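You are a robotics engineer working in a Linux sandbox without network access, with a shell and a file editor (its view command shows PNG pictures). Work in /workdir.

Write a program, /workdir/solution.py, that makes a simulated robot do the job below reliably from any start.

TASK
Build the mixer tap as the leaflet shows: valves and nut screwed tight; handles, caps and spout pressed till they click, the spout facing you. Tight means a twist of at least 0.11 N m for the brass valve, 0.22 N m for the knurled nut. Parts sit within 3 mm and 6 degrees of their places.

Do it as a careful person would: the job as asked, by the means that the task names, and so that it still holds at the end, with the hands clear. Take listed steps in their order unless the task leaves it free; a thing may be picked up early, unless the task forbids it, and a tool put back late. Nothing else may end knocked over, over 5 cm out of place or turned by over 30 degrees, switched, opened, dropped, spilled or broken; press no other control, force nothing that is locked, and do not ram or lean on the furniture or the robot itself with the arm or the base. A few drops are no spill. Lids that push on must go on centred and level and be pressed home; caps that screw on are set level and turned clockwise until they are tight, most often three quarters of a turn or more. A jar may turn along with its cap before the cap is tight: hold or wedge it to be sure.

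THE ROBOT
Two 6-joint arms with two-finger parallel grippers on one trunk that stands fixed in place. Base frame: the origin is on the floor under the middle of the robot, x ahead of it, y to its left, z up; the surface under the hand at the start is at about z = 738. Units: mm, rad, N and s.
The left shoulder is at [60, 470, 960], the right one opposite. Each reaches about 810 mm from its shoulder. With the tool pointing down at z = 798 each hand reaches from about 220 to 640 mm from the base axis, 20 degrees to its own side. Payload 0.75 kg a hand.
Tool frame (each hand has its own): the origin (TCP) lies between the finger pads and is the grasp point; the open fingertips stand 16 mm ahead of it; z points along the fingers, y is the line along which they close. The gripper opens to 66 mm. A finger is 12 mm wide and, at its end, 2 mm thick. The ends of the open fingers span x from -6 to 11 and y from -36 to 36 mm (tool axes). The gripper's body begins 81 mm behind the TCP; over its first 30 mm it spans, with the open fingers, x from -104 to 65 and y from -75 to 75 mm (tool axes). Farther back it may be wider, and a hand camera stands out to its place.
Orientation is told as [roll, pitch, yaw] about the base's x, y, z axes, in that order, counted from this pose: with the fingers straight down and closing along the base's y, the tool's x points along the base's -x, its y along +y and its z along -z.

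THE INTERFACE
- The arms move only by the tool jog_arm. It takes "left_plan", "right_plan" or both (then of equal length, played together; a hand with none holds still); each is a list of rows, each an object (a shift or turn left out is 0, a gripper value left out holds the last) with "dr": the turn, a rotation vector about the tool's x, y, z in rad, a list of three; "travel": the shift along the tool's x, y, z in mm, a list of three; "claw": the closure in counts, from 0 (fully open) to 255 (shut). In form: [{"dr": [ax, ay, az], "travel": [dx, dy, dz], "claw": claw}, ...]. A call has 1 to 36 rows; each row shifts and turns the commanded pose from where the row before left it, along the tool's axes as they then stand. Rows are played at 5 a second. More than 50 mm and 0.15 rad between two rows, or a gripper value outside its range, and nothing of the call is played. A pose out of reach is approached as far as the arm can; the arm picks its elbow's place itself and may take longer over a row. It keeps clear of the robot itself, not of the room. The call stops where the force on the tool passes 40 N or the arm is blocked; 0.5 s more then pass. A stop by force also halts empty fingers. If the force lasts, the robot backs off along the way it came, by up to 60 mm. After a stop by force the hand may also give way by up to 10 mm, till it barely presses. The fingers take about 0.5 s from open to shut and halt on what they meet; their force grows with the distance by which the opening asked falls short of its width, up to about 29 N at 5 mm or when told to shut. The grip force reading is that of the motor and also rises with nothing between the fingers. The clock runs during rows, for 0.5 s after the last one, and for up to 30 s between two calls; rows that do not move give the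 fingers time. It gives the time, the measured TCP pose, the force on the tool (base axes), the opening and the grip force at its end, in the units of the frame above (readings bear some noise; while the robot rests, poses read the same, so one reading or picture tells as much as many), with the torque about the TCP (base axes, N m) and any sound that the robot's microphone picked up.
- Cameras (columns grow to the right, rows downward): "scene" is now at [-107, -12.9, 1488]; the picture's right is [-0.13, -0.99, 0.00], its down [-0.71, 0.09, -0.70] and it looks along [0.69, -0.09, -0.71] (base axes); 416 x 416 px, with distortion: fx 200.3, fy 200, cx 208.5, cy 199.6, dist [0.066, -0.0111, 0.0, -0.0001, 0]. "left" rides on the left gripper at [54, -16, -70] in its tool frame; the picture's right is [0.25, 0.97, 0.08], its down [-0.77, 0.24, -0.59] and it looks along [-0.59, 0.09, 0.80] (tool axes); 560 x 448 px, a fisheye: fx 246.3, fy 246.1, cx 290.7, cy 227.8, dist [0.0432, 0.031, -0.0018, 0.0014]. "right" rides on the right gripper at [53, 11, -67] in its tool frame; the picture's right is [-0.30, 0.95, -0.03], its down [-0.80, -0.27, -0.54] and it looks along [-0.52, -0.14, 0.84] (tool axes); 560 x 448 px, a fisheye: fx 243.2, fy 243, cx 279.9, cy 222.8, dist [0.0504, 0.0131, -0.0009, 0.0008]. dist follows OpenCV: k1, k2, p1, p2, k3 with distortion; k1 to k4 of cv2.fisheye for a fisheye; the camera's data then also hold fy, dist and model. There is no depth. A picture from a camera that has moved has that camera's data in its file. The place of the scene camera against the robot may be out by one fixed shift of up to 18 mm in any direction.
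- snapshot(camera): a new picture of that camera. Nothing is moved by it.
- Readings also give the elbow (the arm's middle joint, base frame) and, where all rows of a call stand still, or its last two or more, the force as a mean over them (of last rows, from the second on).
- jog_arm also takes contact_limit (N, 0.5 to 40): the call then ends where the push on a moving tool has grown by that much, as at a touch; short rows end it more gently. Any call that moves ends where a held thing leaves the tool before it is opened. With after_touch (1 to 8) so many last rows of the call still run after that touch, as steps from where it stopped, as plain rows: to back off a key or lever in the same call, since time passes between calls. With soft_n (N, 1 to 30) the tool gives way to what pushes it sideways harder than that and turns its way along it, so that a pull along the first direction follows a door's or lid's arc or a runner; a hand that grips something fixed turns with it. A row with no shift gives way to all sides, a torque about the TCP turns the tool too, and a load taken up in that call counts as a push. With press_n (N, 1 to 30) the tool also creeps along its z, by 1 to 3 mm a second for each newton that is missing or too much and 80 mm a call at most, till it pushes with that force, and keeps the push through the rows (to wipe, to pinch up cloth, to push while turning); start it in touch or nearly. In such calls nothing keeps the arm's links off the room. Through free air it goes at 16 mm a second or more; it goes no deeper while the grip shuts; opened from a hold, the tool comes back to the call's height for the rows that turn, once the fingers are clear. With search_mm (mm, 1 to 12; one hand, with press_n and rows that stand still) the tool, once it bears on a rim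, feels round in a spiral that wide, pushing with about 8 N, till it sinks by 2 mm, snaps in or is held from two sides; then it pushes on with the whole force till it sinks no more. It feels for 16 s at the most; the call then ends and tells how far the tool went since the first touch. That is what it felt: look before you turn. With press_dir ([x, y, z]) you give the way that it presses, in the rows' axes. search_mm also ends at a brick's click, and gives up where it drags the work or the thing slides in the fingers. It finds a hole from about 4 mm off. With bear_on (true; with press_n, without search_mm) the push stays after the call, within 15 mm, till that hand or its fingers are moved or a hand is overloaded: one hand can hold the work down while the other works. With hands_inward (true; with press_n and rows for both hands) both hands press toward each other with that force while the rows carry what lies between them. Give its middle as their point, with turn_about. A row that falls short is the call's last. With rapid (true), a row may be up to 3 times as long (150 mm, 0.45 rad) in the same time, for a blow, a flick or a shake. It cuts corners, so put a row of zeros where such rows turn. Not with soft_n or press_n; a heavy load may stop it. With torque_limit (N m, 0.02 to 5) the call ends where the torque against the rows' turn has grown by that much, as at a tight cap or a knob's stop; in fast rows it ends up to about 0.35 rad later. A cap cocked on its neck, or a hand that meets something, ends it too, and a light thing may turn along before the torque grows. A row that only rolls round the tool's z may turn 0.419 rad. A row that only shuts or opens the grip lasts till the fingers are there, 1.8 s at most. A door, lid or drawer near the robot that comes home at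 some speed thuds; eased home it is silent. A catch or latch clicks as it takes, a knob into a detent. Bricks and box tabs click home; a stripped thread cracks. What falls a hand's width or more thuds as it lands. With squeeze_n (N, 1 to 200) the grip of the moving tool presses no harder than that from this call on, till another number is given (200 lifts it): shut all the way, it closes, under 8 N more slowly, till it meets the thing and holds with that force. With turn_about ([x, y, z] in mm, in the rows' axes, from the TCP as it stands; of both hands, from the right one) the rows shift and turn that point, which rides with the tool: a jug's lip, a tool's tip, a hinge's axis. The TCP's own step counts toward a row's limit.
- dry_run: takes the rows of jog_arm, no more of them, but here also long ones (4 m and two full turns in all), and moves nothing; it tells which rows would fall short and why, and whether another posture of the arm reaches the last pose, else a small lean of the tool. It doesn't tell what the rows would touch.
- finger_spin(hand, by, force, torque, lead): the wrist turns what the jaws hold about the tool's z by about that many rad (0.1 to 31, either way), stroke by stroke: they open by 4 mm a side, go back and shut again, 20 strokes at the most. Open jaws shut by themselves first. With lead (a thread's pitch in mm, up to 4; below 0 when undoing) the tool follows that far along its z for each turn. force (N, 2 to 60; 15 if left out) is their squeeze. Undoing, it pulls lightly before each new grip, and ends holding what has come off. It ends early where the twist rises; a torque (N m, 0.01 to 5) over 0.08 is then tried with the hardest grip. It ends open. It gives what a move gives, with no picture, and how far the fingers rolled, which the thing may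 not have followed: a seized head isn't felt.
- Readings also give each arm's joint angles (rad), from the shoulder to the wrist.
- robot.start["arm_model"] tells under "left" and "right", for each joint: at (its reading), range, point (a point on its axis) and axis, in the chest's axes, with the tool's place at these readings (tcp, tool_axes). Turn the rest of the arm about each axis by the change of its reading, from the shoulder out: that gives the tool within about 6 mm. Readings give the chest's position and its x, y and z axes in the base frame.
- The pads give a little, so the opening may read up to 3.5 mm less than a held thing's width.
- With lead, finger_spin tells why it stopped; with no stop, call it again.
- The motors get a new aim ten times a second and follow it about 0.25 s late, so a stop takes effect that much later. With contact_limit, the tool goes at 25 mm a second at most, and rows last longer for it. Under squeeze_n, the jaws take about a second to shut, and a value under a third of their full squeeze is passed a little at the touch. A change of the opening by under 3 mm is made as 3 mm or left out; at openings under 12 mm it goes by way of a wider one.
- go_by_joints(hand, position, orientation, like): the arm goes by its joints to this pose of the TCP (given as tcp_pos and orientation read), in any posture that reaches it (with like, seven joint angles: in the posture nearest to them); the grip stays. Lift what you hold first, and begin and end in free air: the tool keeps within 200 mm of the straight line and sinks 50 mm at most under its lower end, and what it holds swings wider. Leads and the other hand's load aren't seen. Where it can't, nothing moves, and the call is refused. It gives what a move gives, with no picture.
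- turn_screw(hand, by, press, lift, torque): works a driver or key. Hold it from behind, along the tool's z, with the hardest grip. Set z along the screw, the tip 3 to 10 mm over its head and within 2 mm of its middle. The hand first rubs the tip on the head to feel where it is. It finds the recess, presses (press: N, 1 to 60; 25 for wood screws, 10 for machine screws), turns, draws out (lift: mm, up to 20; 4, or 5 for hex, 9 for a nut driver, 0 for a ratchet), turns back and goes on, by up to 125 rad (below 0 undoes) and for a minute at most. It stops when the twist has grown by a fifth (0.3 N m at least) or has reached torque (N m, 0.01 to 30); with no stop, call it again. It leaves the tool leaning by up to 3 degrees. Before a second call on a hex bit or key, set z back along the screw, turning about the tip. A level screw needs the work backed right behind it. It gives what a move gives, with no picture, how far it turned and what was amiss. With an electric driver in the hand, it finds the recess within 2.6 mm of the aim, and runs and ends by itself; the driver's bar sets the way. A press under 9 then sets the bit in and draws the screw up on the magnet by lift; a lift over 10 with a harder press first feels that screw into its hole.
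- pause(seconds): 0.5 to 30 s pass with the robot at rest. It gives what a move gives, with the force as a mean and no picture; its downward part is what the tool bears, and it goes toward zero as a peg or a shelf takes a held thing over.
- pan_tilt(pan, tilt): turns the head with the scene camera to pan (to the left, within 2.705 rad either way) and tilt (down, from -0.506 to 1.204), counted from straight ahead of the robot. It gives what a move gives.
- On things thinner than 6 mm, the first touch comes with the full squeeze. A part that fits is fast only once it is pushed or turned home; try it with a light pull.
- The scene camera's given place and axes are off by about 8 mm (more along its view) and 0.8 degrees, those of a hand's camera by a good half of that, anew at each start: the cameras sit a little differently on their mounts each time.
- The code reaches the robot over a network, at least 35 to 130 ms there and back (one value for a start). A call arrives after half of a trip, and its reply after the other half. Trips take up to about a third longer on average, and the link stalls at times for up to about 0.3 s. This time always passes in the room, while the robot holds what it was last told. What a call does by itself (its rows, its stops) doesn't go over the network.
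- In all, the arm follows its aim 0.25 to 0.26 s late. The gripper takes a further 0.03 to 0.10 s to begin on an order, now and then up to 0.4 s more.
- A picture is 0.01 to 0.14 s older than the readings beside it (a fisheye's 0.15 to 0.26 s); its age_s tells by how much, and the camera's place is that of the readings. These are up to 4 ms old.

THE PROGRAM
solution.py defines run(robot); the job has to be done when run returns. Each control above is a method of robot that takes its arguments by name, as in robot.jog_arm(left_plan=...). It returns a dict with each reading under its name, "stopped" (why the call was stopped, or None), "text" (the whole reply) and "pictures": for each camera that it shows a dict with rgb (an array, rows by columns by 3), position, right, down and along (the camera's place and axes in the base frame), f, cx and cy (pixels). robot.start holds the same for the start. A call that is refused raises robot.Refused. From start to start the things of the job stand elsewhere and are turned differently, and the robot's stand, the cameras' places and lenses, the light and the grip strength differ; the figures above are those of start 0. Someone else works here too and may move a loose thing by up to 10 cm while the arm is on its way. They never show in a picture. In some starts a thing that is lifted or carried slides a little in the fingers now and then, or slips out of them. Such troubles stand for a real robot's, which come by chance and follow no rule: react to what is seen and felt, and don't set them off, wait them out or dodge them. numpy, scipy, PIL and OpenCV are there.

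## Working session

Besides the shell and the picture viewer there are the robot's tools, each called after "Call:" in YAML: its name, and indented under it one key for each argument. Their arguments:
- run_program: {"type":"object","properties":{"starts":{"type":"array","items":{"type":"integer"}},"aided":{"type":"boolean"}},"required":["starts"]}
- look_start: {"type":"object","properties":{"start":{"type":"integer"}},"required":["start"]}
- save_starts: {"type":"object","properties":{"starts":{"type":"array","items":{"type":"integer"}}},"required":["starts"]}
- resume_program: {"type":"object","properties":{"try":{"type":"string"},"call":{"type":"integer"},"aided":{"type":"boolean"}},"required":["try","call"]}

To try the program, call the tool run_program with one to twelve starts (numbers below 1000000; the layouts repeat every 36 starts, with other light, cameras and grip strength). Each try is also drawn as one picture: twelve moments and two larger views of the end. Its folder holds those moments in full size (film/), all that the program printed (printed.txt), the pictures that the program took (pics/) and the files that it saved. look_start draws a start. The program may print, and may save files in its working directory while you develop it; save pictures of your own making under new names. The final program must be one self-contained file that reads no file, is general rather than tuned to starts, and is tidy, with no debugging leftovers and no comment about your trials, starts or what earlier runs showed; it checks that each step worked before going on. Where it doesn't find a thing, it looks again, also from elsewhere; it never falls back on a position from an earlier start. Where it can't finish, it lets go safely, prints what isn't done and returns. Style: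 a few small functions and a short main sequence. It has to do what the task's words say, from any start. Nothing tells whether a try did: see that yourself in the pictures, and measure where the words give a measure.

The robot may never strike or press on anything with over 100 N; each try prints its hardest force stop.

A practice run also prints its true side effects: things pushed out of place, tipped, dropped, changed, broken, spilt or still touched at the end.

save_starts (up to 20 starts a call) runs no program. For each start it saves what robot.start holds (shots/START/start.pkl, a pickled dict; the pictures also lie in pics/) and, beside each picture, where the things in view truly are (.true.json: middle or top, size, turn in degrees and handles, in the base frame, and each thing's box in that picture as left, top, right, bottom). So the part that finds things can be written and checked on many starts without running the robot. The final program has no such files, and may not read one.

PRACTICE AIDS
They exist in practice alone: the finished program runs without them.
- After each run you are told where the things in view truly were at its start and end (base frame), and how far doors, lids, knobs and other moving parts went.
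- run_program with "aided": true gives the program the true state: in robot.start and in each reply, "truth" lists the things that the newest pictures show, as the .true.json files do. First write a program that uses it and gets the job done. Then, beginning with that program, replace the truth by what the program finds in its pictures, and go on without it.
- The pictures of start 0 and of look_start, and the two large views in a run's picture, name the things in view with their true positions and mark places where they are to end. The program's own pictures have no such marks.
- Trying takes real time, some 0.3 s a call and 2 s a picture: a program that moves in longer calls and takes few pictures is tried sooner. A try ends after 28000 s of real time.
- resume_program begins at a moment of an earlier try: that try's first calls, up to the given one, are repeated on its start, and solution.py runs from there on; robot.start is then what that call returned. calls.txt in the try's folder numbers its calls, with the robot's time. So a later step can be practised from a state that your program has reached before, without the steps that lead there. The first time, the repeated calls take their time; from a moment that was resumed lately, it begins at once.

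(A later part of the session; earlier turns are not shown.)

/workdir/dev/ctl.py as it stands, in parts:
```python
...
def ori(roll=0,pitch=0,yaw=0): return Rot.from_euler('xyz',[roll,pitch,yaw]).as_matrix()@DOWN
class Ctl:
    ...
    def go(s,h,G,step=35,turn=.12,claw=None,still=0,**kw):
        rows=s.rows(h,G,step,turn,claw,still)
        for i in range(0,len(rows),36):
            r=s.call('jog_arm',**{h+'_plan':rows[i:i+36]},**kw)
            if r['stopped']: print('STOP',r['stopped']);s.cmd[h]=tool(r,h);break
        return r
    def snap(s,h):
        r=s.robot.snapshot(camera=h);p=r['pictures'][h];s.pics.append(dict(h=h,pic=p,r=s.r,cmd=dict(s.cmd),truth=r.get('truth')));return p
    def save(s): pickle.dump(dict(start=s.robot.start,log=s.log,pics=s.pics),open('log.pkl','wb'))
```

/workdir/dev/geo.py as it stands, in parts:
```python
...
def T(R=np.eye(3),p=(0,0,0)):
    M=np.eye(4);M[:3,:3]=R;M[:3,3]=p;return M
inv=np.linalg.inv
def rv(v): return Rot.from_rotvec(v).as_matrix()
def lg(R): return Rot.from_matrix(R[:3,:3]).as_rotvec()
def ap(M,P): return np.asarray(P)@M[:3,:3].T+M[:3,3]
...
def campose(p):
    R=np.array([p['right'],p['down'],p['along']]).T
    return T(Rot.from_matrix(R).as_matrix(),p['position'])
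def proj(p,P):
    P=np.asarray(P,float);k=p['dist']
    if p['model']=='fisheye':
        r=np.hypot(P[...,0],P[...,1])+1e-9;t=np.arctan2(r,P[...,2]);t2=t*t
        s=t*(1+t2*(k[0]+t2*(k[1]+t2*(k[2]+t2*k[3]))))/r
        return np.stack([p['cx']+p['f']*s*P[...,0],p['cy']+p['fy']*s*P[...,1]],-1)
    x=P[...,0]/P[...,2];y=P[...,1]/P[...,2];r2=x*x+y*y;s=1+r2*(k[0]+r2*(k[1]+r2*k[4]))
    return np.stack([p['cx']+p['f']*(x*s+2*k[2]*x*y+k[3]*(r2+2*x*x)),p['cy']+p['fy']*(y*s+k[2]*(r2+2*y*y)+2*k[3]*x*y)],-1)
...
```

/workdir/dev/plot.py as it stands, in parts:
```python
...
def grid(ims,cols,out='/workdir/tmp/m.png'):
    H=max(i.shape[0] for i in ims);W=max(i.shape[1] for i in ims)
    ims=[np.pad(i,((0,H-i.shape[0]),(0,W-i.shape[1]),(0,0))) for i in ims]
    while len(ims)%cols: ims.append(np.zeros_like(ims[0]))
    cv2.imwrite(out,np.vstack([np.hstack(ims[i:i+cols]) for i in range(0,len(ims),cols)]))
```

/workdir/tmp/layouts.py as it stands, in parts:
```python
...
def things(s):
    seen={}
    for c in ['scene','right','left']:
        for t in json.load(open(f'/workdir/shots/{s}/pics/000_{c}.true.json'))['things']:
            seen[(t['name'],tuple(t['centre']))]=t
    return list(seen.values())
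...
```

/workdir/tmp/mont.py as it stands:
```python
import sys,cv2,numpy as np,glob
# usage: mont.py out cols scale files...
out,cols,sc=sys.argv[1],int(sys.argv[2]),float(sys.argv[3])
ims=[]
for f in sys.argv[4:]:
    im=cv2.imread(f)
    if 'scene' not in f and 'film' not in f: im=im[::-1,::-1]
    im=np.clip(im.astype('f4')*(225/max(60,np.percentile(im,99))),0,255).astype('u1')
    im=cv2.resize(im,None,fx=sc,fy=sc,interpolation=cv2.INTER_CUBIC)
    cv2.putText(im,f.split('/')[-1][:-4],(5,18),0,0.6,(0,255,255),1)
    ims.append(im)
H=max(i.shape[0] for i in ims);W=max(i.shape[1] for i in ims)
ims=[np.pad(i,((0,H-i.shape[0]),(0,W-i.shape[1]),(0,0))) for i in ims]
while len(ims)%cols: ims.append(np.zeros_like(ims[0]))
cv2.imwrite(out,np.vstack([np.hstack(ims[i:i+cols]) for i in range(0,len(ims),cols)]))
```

View /workdir/tmp/m.png

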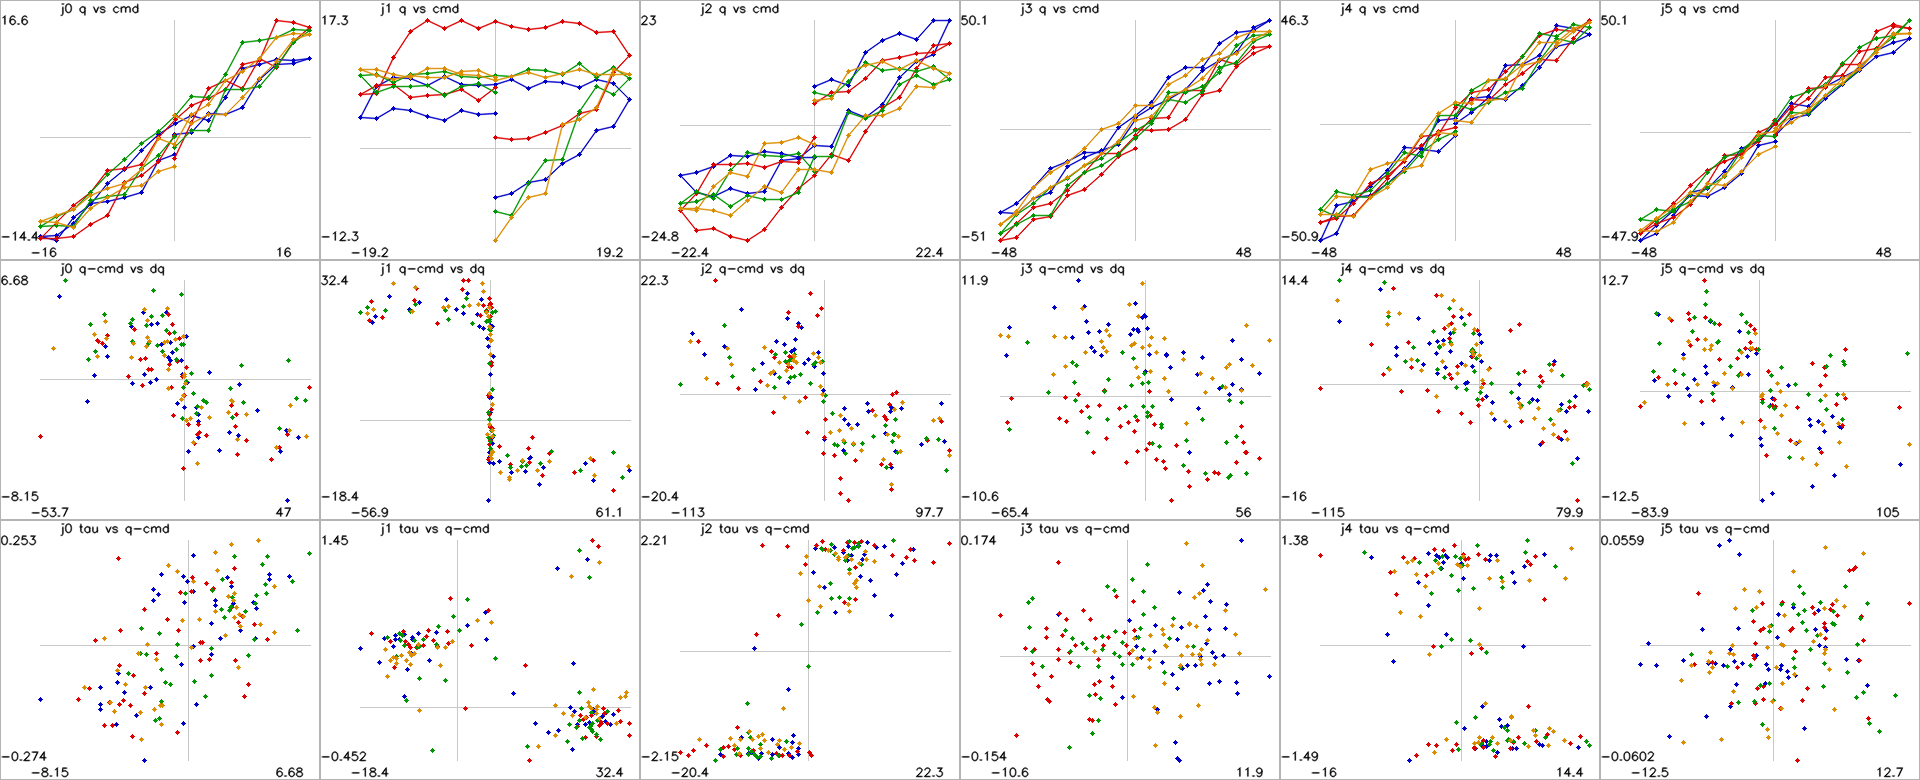

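```bash
cd /workdir
cat >> dev/geo.py <<'E'
def aik(h,G):
    sg=1 if h=='right' else -1
    w=G[:3,3]-199.7*G[:3,2]-[60,-470*sg,960];q0=np.arctan2(w[1],w[0]);rho=np.hypot(w[0],w[1]);d=np.linalg.norm(w);L1=305.85;L2=300;de=.19596
    if d>602: return None
    e=np.arccos((d*d-L1*L1-L2*L2)/(2*L1*L2));q1=np.arctan2(rho,w[2])-np.arctan2(L2*np.sin(e),L1+L2*np.cos(e))-de;q2=e+de
    W=(rv([0,0,q0])@rv([0,q1+q2,0])).T@G[:3,:3]
    return np.array([q0*sg,q1,q2,np.arctan2(W[1,2],W[0,2])*sg,np.arccos(np.clip(W[2,2],-1,1)),np.arctan2(W[2,1],-W[2,0])*sg])
E
cat > solution.py <<'E'
import sys;sys.path.insert(0,'/workdir/dev');sys.path.insert(0,'/workdir/tmp')
from ctl import *
def box(x,y,z,n=6): return np.array(np.meshgrid(np.linspace(*x,n),np.linspace(*y,n),np.linspace(*z,3))).reshape(3,-1).T
HAND=np.vstack([box((-104,65),(-75,75),(-125,-81),9),box((35,68),(-32,32),(-81,-55)),box((-6,11),(-38,38),(0,16)),box((-12,16),(-55,55),(-30,-15)),box((-20,20),(-75,75),(-81,-45))])
def run(robot):
    c=Ctl(robot);rng=np.random.default_rng(int(abs(robot.start['left_tcp_pos'][0])*10))
    park={'left':T(ori(),[300,420,1000]),'right':T(ori(),[260,-480,1010])}
    for h in park: c.go(h,park[h],still=2)
    c.snap('scene');th=c.pics[-1]['truth']+robot.start['truth']
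    th=list({(t['name'],tuple(t['centre'])):t for t in th}.values())
    board=[t for t in th if t['name']=='tap parts board'][0];z0=board['foot_top_z'][0]
    def free(G):
        P=ap(G,HAND)
        if P[:,2].min()<z0+42: return False
        for t in th:
            if t is board: continue
            L=np.abs((P-t['centre'])@rv([0,0,np.radians(t['yaw'])]))[:,:2];sz=np.array(t['size'][:2]) if t['name']!='brass valve' else np.array([52,52])
            if ((L<sz/2+25).all(1)&(P[:,2]<t['foot_top_z'][1]+18)).any(): return False
        return True
    def okq(h,G):
        q=aik(h,G);return q is not None and .35<q[4]<2.1 and abs(q[5])<2.7 and abs(q[3])<1.8 and q[1]<1.15 and q[2]>.55
    def path(h,A,B):
        w=lg(A[:3,:3].T@B[:3,:3]);qs=[]
        for u in np.linspace(0,1,14):
            G=T(A[:3,:3]@rv(w*u),A[:3,3]*(1-u)+B[:3,3]*u)
            if not(okq(h,G) and free(G)): return False
            qs.append(aik(h,G))
        return np.abs(np.diff(qs,axis=0)).max()<.6
    def visit(h,G):
        A=c.cmd[h];sg=1 if h=='left' else -1
        for k in range(8):
            V=[] if k==0 else [T(ori(0,0,-.6*sg),[330+rng.normal(0,50),sg*180+rng.normal(0,80),1000])]
            if k>2: V=[T(A[:3,:3],A[:3,3]+[-10,10*sg,70])]+V+[T(G[:3,:3],G[:3,3]+[-10,10*sg,70])]
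            W=[A]+V+[G]
            if all(path(h,a,b) for a,b in zip(W,W[1:])):
                for w in V: c.go(h,w)
                c.go(h,G,still=3);c.snap(h);return True
    for h in park:
        for cl in (0,60,120,180,235,255):
            c.go(h,c.cmd[h],claw=cl,still=2);c.snap(h)
        c.go(h,c.cmd[h],claw=0)
        sg=1 if h=='left' else -1;n=0
        while n<30:
            G=T(ori(*rng.normal(0,.25 if n%2 else 0.01,2),rng.uniform(-1.5,1.5)-.6*sg),[rng.uniform(280,600),rng.uniform(-120,350)*sg,rng.uniform(830,1000)])
            if okq(h,G) and free(G) and visit(h,G): n+=1;c.pics[-1]['of']='board'
        tg=[(t['name'],np.array(t['centre'])) for t in th if t['name'] not in('tap parts board','tap leaflet')]
        b=[t for t in th if t['name']=='tap body'][0]
        tg+=[('tap body',b['centre']+rv([0,0,np.radians(b['yaw'])])@[x,10,20]) for x in(-80,80)]
        for name,p in tg:
            if p[1]*sg<-60: continue
            n=0
            for k in range(300):
                R=ori(0,rng.uniform(-.6,-.3) if n else 0,rng.uniform(-2,2)-.6*sg)
                G=T(R,p-R@[rng.uniform(0,25),0,40+k*.15])
                if okq(h,G) and free(G) and visit(h,G):
                    n+=1;c.pics[-1]['of']=(name,p)
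                    if n==3: break
        visit(h,park[h])
    c.save()
E
```

```text
(no output)
```

Call:
run_program:
  starts: [0,3,5,10,16,28]
  aided: true

```text
start 0: the program ran to its end; ended at 406 s after 249 calls; force stops 0; side effects: none; picture: runs/007_start0/film.png
truly, at the start (base frame, mm): tap body middle [472.0, -117.0, 791.0], turned -107.0 degrees; trim ring middle [416.0, 85.0, 762.0], turned -97.0 degrees; valve cover middle [610.0, -61.0, 763.0], turned 89.0 degrees; trim ring middle [374.0, -277.0, 762.0], turned -97.0 degrees; valve cover middle [523.0, -339.0, 763.0], turned -20.0 degrees; nylon bush middle [483.0, 225.0, 763.0], turned -135.0 degrees; brass valve middle [381.0, -39.0, 761.0], turned -107.0 degrees; cross handle middle [555.0, 133.0, 762.0], turned -59.0 degrees; red cap middle [425.0, 161.0, 764.0], turned -97.0 degrees; brass valve middle [606.0, 28.0, 761.0], turned 46.0 degrees; cross handle middle [572.0, -233.0, 762.0], turned 132.0 degrees; blue cap middle [365.0, -353.0, 764.0], turned -97.0 degrees; knurled nut middle [507.0, 257.0, 762.0], turned 158.0 degrees; curved spout middle [418.0, -431.0, 840.0], turned -97.0 degrees; tap parts board middle [485.0, -106.0, 759.0], turned -97.0 degrees
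truly, at the end (base frame, mm): tap body middle [472.0, -117.0, 791.0], turned -107.0 degrees; trim ring middle [416.0, 85.0, 762.0], turned -97.0 degrees; valve cover middle [610.0, -61.0, 763.0], turned 89.0 degrees; trim ring middle [374.0, -277.0, 762.0], turned -97.0 degrees; valve cover middle [523.0, -339.0, 763.0], turned -20.0 degrees; nylon bush middle [483.0, 225.0, 763.0], turned -135.0 degrees; brass valve middle [381.0, -39.0, 761.0], turned -107.0 degrees; cross handle middle [555.0, 133.0, 762.0], turned -59.0 degrees; red cap middle [425.0, 161.0, 764.0], turned -97.0 degrees; brass valve middle [606.0, 28.0, 761.0], turned 46.0 degrees; cross handle middle [572.0, -233.0, 762.0], turned 132.0 degrees; blue cap middle [365.0, -353.0, 764.0], turned -97.0 degrees; knurled nut middle [507.0, 257.0, 762.0], turned 158.0 degrees; curved spout middle [418.0, -431.0, 840.0], turned -97.0 degrees

start 3: the program ran to its end; ended at 484 s after 282 calls; force stops 0; side effects: none; picture: runs/007_start3/film.png
truly, at the start (base frame, mm): tap body middle [445.0, -196.0, 798.0], turned 170.0 degrees; trim ring middle [335.0, 106.0, 770.0], turned -97.0 degrees; valve cover middle [512.0, 20.0, 772.0], turned 34.0 degrees; trim ring middle [288.0, -256.0, 770.0], turned -97.0 degrees; valve cover middle [428.0, 7.0, 772.0], turned 64.0 degrees; nylon bush middle [359.0, 279.0, 772.0], turned 72.0 degrees; brass valve middle [292.0, 19.0, 769.0], turned 84.0 degrees; cross handle middle [497.0, 218.0, 770.0], turned -51.0 degrees; red cap middle [345.0, 182.0, 773.0], turned -97.0 degrees; brass valve middle [503.0, -66.0, 769.0], turned 16.0 degrees; cross handle middle [447.0, -436.0, 770.0], turned -139.0 degrees; blue cap middle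 [278.0, -333.0, 773.0], turned -97.0 degrees; knurled nut middle [413.0, 205.0, 770.0], turned 108.0 degrees; curved spout middle [329.0, -412.0, 849.0], turned -97.0 degrees; tap parts board middle [402.0, -87.0, 767.0], turned -97.0 degrees
truly, at the end (base frame, mm): tap body middle [445.0, -196.0, 798.0], turned 170.0 degrees; trim ring middle [335.0, 106.0, 770.0], turned -97.0 degrees; valve cover middle [512.0, 20.0, 772.0], turned 34.0 degrees; trim ring middle [288.0, -256.0, 770.0], turned -97.0 degrees; valve cover middle [428.0, 7.0, 772.0], turned 64.0 degrees; nylon bush middle [441.0, 258.0, 772.0], turned 72.0 degrees; brass valve middle [292.0, 19.0, 769.0], turned 84.0 degrees; cross handle middle [497.0, 218.0, 770.0], turned -51.0 degrees; red cap middle [345.0, 182.0, 773.0], turned -97.0 degrees; brass valve middle [503.0, -66.0, 769.0], turned 16.0 degrees; cross handle middle [447.0, -436.0, 770.0], turned -139.0 degrees; blue cap middle [278.0, -333.0, 773.0], turned -97.0 degrees; knurled nut middle [413.0, 205.0, 770.0], turned 108.0 degrees; curved spout middle [329.0, -412.0, 849.0], turned -97.0 degrees; blue tray middle [523.0, 603.0, 765.0], turned -96.0 degrees

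start 5: the program ran to its end; ended at 393 s after 234 calls; force stops 0; side effects: none; picture: runs/007_start5/film.png
truly, at the start (base frame, mm): tap body middle [479.0, -28.0, 785.0], turned -84.0 degrees; trim ring middle [375.0, 159.0, 755.0], turned -90.0 degrees; valve cover middle [558.0, 82.0, 756.0], turned 56.0 degrees; trim ring middle [377.0, -218.0, 755.0], turned -90.0 degrees; valve cover middle [329.0, -326.0, 756.0], turned -97.0 degrees; nylon bush middle [461.0, 402.0, 745.0], turned -164.0 degrees; brass valve middle [381.0, 45.0, 753.0], turned -72.0 degrees; cross handle middle [494.0, 215.0, 755.0], turned 139.0 degrees; red cap middle [375.0, 238.0, 757.0], turned -90.0 degrees; brass valve middle [438.0, -233.0, 753.0], turned -179.0 degrees; cross handle middle [610.0, -13.0, 755.0], turned 130.0 degrees; blue cap middle [378.0, -297.0, 757.0], turned -90.0 degrees; knurled nut middle [436.0, 270.0, 755.0], turned 153.0 degrees; curved spout middle [442.0, -371.0, 836.0], turned -90.0 degrees; tap parts board middle [471.0, -29.0, 752.0], turned -90.0 degrees
truly, at the end (base frame, mm): tap body middle [479.0, -28.0, 785.0], turned -84.0 degrees; trim ring middle [375.0, 159.0, 755.0], turned -90.0 degrees; valve cover middle [558.0, 82.0, 756.0], turned 56.0 degrees; trim ring middle [377.0, -218.0, 755.0], turned -90.0 degrees; valve cover middle [329.0, -326.0, 756.0], turned -97.0 degrees; nylon bush middle [461.0, 402.0, 745.0], turned -164.0 degrees; brass valve middle [381.0, 45.0, 753.0], turned -72.0 degrees; cross handle middle [494.0, 215.0, 755.0], turned 139.0 degrees; red cap middle [375.0, 238.0, 757.0], turned -90.0 degrees; brass valve middle [438.0, -233.0, 753.0], turned -179.0 degrees; cross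 handle middle [610.0, -13.0, 755.0], turned 130.0 degrees; blue cap middle [378.0, -297.0, 757.0], turned -90.0 degrees; knurled nut middle [436.0, 270.0, 755.0], turned 153.0 degrees; curved spout middle [442.0, -371.0, 836.0], turned -90.0 degrees

start 10: the program ran to its end; ended at 476 s after 272 calls; force stops 0; side effects: none; picture: runs/007_start10/film.png
truly, at the start (base frame, mm): tap body middle [441.0, -176.0, 783.0], turned -172.0 degrees; trim ring middle [345.0, 72.0, 755.0], turned -87.0 degrees; valve cover middle [355.0, -46.0, 757.0], turned 154.0 degrees; trim ring middle [366.0, -282.0, 755.0], turned -87.0 degrees; valve cover middle [512.0, -299.0, 757.0], turned 29.0 degrees; nylon bush middle [305.0, 205.0, 757.0], turned 25.0 degrees; brass valve middle [482.0, 24.0, 754.0], turned 177.0 degrees; cross handle middle [390.0, 212.0, 755.0], turned -70.0 degrees; red cap middle [340.0, 147.0, 758.0], turned -87.0 degrees; brass valve middle [564.0, -61.0, 754.0], turned -150.0 degrees; cross handle middle [584.0, -382.0, 755.0], turned 154.0 degrees; blue cap middle [371.0, -357.0, 758.0], turned -87.0 degrees; knurled nut middle [506.0, 248.0, 755.0], turned 72.0 degrees; curved spout middle [435.0, -424.0, 831.0], turned -86.0 degrees; tap parts board middle [444.0, -100.0, 752.0], turned -87.0 degrees
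truly, at the end (base frame, mm): tap body middle [441.0, -176.0, 783.0], turned -172.0 degrees; trim ring middle [345.0, 72.0, 755.0], turned -87.0 degrees; valve cover middle [355.0, -46.0, 757.0], turned 154.0 degrees; trim ring middle [366.0, -282.0, 755.0], turned -87.0 degrees; valve cover middle [512.0, -299.0, 757.0], turned 29.0 degrees; nylon bush middle [305.0, 205.0, 757.0], turned 25.0 degrees; brass valve middle [482.0, 24.0, 754.0], turned 177.0 degrees; cross handle middle [390.0, 212.0, 755.0], turned -70.0 degrees; red cap middle [340.0, 147.0, 758.0], turned -87.0 degrees; brass valve middle [564.0, -61.0, 754.0], turned -150.0 degrees; cross handle middle [584.0, -382.0, 755.0], turned 154.0 degrees; blue cap middle [371.0, -357.0, 758.0], turned -87.0 degrees; knurled nut middle [506.0, 248.0, 755.0], turned 72.0 degrees; curved spout middle [435.0, -424.0, 831.0], turned -86.0 degrees; blue tray middle [441.0, 641.0, 752.0], turned -94.0 degrees

start 16: the program ran to its end; ended at 426 s after 248 calls; force stops 0; side effects: none; picture: runs/007_start16/film.png
truly, at the start (base frame, mm): tap body middle [401.0, -129.0, 790.0], turned 180.0 degrees; trim ring middle [349.0, 47.0, 761.0], turned -96.0 degrees; valve cover middle [468.0, -20.0, 762.0], turned 19.0 degrees; trim ring middle [308.0, -320.0, 761.0], turned -96.0 degrees; valve cover middle [402.0, -260.0, 762.0], turned -173.0 degrees; nylon bush middle [543.0, 275.0, 751.0], turned -36.0 degrees; brass valve middle [549.0, -49.0, 759.0], turned 91.0 degrees; cross handle middle [485.0, 140.0, 761.0], turned -167.0 degrees; red cap middle [357.0, 125.0, 763.0], turned 94.0 degrees; brass valve middle [519.0, -411.0, 759.0], turned -16.0 degrees; cross handle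 middle [466.0, -447.0, 761.0], turned -131.0 degrees; blue cap middle [300.0, -398.0, 763.0], turned -96.0 degrees; knurled nut middle [443.0, 255.0, 749.0], turned 32.0 degrees; curved spout middle [354.0, -477.0, 840.0], turned -96.0 degrees; tap parts board middle [420.0, -147.0, 757.0], turned -96.0 degrees; tap leaflet middle [736.0, -170.0, 870.0], turned -101.0 degrees
truly, at the end (base frame, mm): tap body middle [401.0, -129.0, 790.0], turned 180.0 degrees; trim ring middle [349.0, 47.0, 761.0], turned -96.0 degrees; valve cover middle [468.0, -20.0, 762.0], turned 19.0 degrees; trim ring middle [308.0, -320.0, 761.0], turned -96.0 degrees; valve cover middle [402.0, -260.0, 762.0], turned -173.0 degrees; nylon bush middle [543.0, 275.0, 751.0], turned -36.0 degrees; brass valve middle [549.0, -49.0, 759.0], turned 91.0 degrees; cross handle middle [485.0, 140.0, 761.0], turned -167.0 degrees; red cap middle [357.0, 125.0, 763.0], turned 94.0 degrees; brass valve middle [519.0, -411.0, 759.0], turned -16.0 degrees; cross handle middle [466.0, -447.0, 761.0], turned -131.0 degrees; blue cap middle [300.0, -398.0, 763.0], turned -96.0 degrees; knurled nut middle [443.0, 255.0, 749.0], turned 32.0 degrees; curved spout middle [354.0, -477.0, 840.0], turned -96.0 degrees; blue tray middle [549.0, 613.0, 758.0], turned -102.0 degrees

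start 28: the program ran to its end; ended at 437 s after 265 calls; force stops 0; side effects: none; picture: runs/007_start28/film.png
truly, at the start (base frame, mm): tap body middle [427.0, -179.0, 782.0], turned 30.0 degrees; trim ring middle [307.0, 39.0, 753.0], turned -89.0 degrees; valve cover middle [510.0, -7.0, 755.0], turned 110.0 degrees; trim ring middle [313.0, -321.0, 753.0], turned -89.0 degrees; valve cover middle [473.0, -283.0, 755.0], turned -37.0 degrees; nylon bush middle [465.0, 311.0, 743.0], turned 36.0 degrees; brass valve middle [351.0, 76.0, 752.0], turned -34.0 degrees; cross handle middle [458.0, 151.0, 753.0], turned 44.0 degrees; red cap middle [306.0, 115.0, 756.0], turned -71.0 degrees; brass valve middle [503.0, -477.0, 752.0], turned 27.0 degrees; cross handle middle [534.0, -390.0, 753.0], turned 80.0 degrees; blue cap middle [314.0, -396.0, 756.0], turned -89.0 degrees; knurled nut middle [396.0, 215.0, 753.0], turned 1.0 degrees; curved spout middle [376.0, -466.0, 830.0], turned -89.0 degrees; tap parts board middle [400.0, -139.0, 750.0], turned -89.0 degrees; tap leaflet middle [727.0, -239.0, 863.0], turned -93.0 degrees
truly, at the end (base frame, mm): tap body middle [427.0, -179.0, 782.0], turned 30.0 degrees; trim ring middle [307.0, 39.0, 753.0], turned -89.0 degrees; valve cover middle [510.0, -7.0, 755.0], turned 110.0 degrees; trim ring middle [313.0, -321.0, 753.0], turned -89.0 degrees; valve cover middle [473.0, -283.0, 755.0], turned -37.0 degrees; nylon bush middle [465.0, 311.0, 743.0], turned 36.0 degrees; brass valve middle [351.0, 76.0, 752.0], turned -34.0 degrees; cross handle middle [437.0, 81.0, 753.0], turned 43.0 degrees; red cap middle [306.0, 115.0, 756.0], turned -71.0 degrees; cross handle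 middle [534.0, -390.0, 753.0], turned 80.0 degrees; blue cap middle [314.0, -396.0, 756.0], turned -89.0 degrees; knurled nut middle [396.0, 215.0, 753.0], turned 1.0 degrees; curved spout middle [376.0, -466.0, 830.0], turned -89.0 degrees; blue tray middle [511.0, 642.0, 749.0], turned -133.0 degrees
```

```bash
cd /workdir && ls -lat runs/007*/log.pkl runs/007*/solution.py --time-style=full-iso
```

```text
-rw-r--r-- 1 agent agent 93302365 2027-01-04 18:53:35.880757418 +0000 runs/007_start3/log.pkl
-rw-r--r-- 1 agent agent 88689378 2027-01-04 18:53:27.888757777 +0000 runs/007_start28/log.pkl
-rw-r--r-- 1 agent agent 89500390 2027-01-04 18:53:21.560758061 +0000 runs/007_start10/log.pkl
-rw-r--r-- 1 agent agent 84101521 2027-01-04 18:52:55.444759234 +0000 runs/007_start0/log.pkl
-rw-r--r-- 1 agent agent 86371544 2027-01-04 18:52:48.924759527 +0000 runs/007_start16/log.pkl
-rw-r--r-- 1 agent agent 81783421 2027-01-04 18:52:35.708760120 +0000 runs/007_start5/log.pkl
-rw-r--r-- 1 agent agent     3282 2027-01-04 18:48:23.613850334 +0000 runs/007_start28/solution.py
-rw-r--r-- 1 agent agent     3282 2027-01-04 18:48:19.865185407 +0000 runs/007_start0/solution.py
-rw-r--r-- 1 agent agent     3282 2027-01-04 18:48:08.348571166 +0000 runs/007_start5/solution.py
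-rw-r--r-- 1 agent agent     3282 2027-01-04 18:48:07.160294946 +0000 runs/007_start10/solution.py
-rw-r--r-- 1 agent agent     3282 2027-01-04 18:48:02.385855986 +0000 runs/007_start3/solution.py
-rw-r--r-- 1 agent agent     3282 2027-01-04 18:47:59.869466778 +0000 runs/007_start16/solution.py
```

```bash
cd /workdir && cat >> dev/geo.py <<'E'
def lookat(p,C,target,half=35,n=220,up=(0,0,1),norm=True):
    """virtual pinhole crop toward world target"""
    d=np.array(target)-C[:3,3];L=np.linalg.norm(d);z=d/L;x=np.cross(z,up);x/=np.linalg.norm(x);y=np.cross(z,x)
    g=(np.arange(n)+.5)/n*2*half-half;P=np.array(target)+g[None,:,None]*x+g[:,None,None]*y
    uv=proj(p,ap(inv(C),P)).astype('f4');im=cv2.remap(p['rgb'],uv[...,0],uv[...,1],cv2.INTER_CUBIC)[...,::-1]
    if norm: im=np.clip(im*(230/np.percentile(p['rgb'],98)),0,255).astype('u1')
    def to(Q):
        v=np.asarray(Q)-C[:3,3];v=v/(v@z)[...,None]*L
        return (np.stack([v@x,v@y],-1)+half)/(2*half)*n-.5
    return np.ascontiguousarray(im),to
E
cat > tmp/a.py <<'E'
import sys;sys.path.insert(0,'/workdir/dev')
from geo import *;from plot import *
by={}
for s in (0,3,5,10,16,28):
    D=pickle.load(open(f'runs/007_start{s}/log.pkl','rb'))
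    for i,e in enumerate(D['pics']):
        if isinstance(e.get('of'),tuple):
            n,p=e['of'];C=campose(e['pic']);d=p-C[:3,3];L=np.linalg.norm(d)
            im,_=lookat(e['pic'],C,p,half=38 if n!='curved spout' else 100,n=210);cv2.putText(im,f'{s}/{i}',(2,12),0,.45,(0,255,255))
            by.setdefault(n.replace('blue','red'),[]).append((L+100*abs(d[2])/L,im))
grid([im for n in by for L,im in sorted(by[n],key=lambda a:a[0])[:9]],9)
E
python3 tmp/a.py
```

```text
(no output)
```

View /workdir/tmp/m.png

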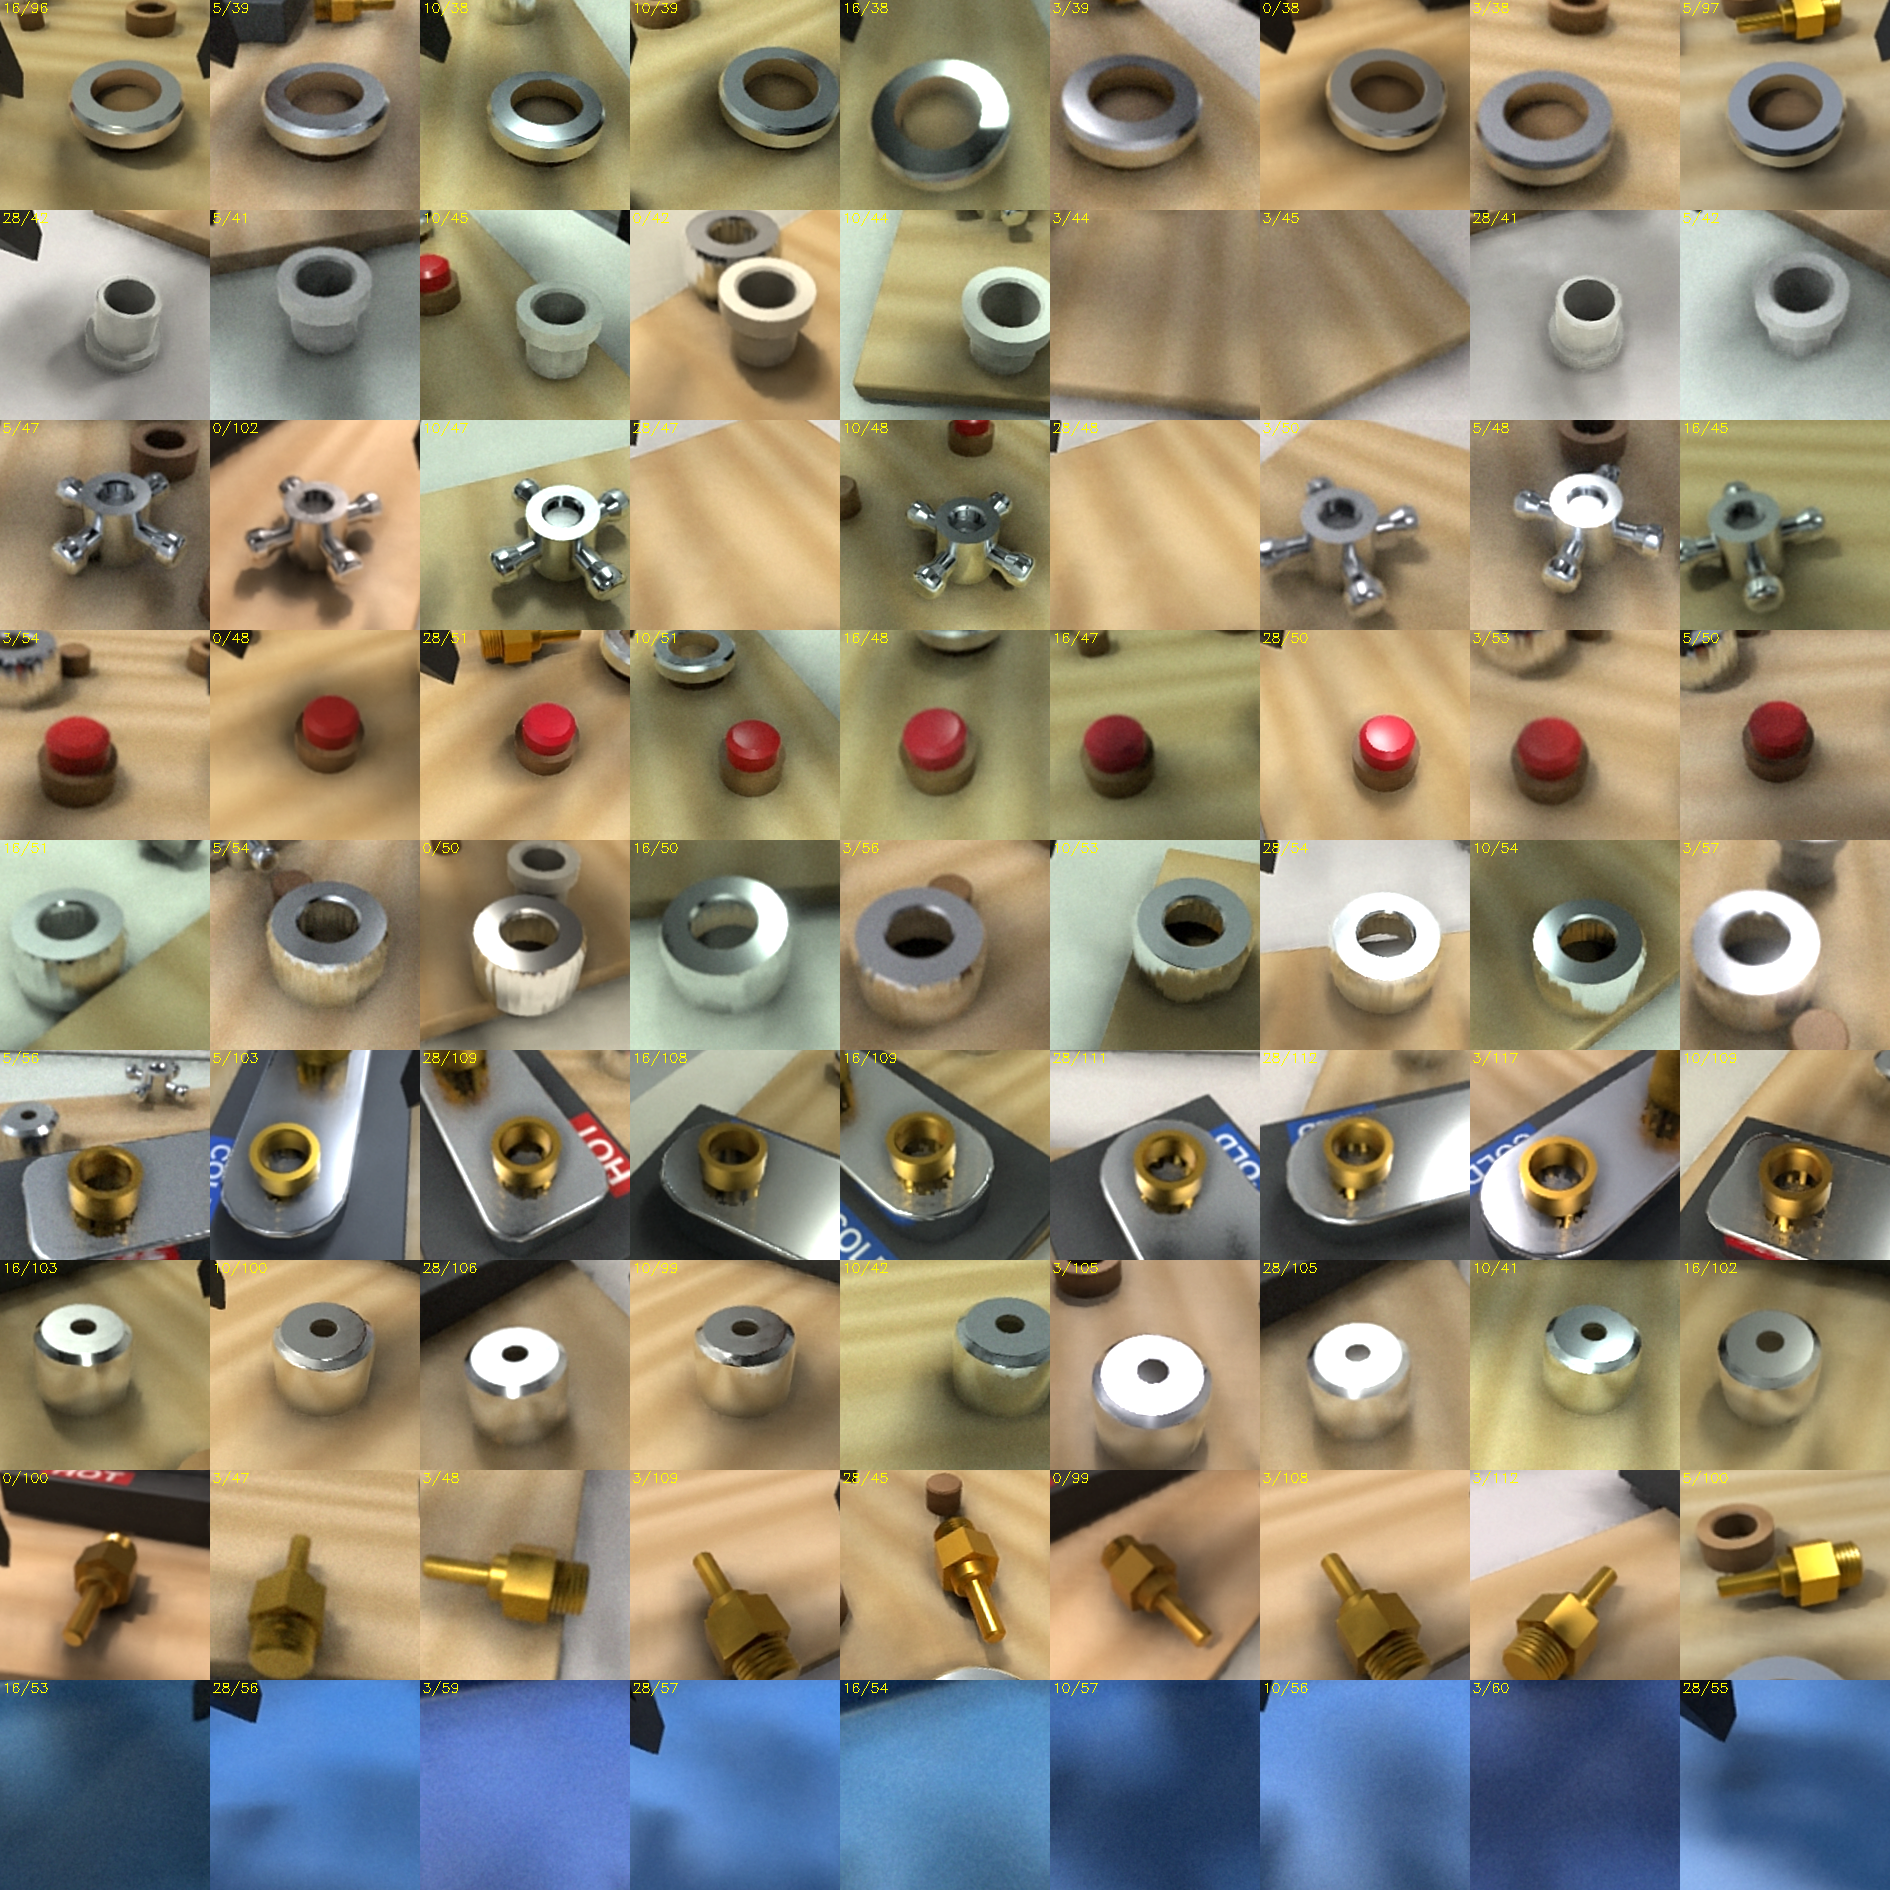

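```bash
cd /workdir && cat > tmp/a.py <<'E'
import sys;sys.path.insert(0,'/workdir/dev')
from geo import *;from plot import *
D=pickle.load(open(f'runs/007_start28/log.pkl','rb'))
ims=[]
for h in('left','right'):
    E=[(i,e) for i,e in enumerate(D['pics']) if e['h']==h][:6]
    print([(i,e['r'][h+'_width']) for i,e in E])
    for k in (0,3,5):
        im=E[k][1]['pic']['rgb'][...,::-1]/255.
        ims.append(cv2.resize((np.clip(im*1.6,0,1)**.6*255).astype('u1'),None,fx=1.2,fy=1.2))
grid(ims,3)
E
python3 tmp/a.py
```

```text
[(1, 66.0), (2, 49.9), (3, 35.0), (4, 18.9), (5, 5.9), (6, 0.0)]
[(59, 66.0), (60, 49.9), (61, 35.0), (62, 18.9), (63, 5.9), (64, 0.0)]
```

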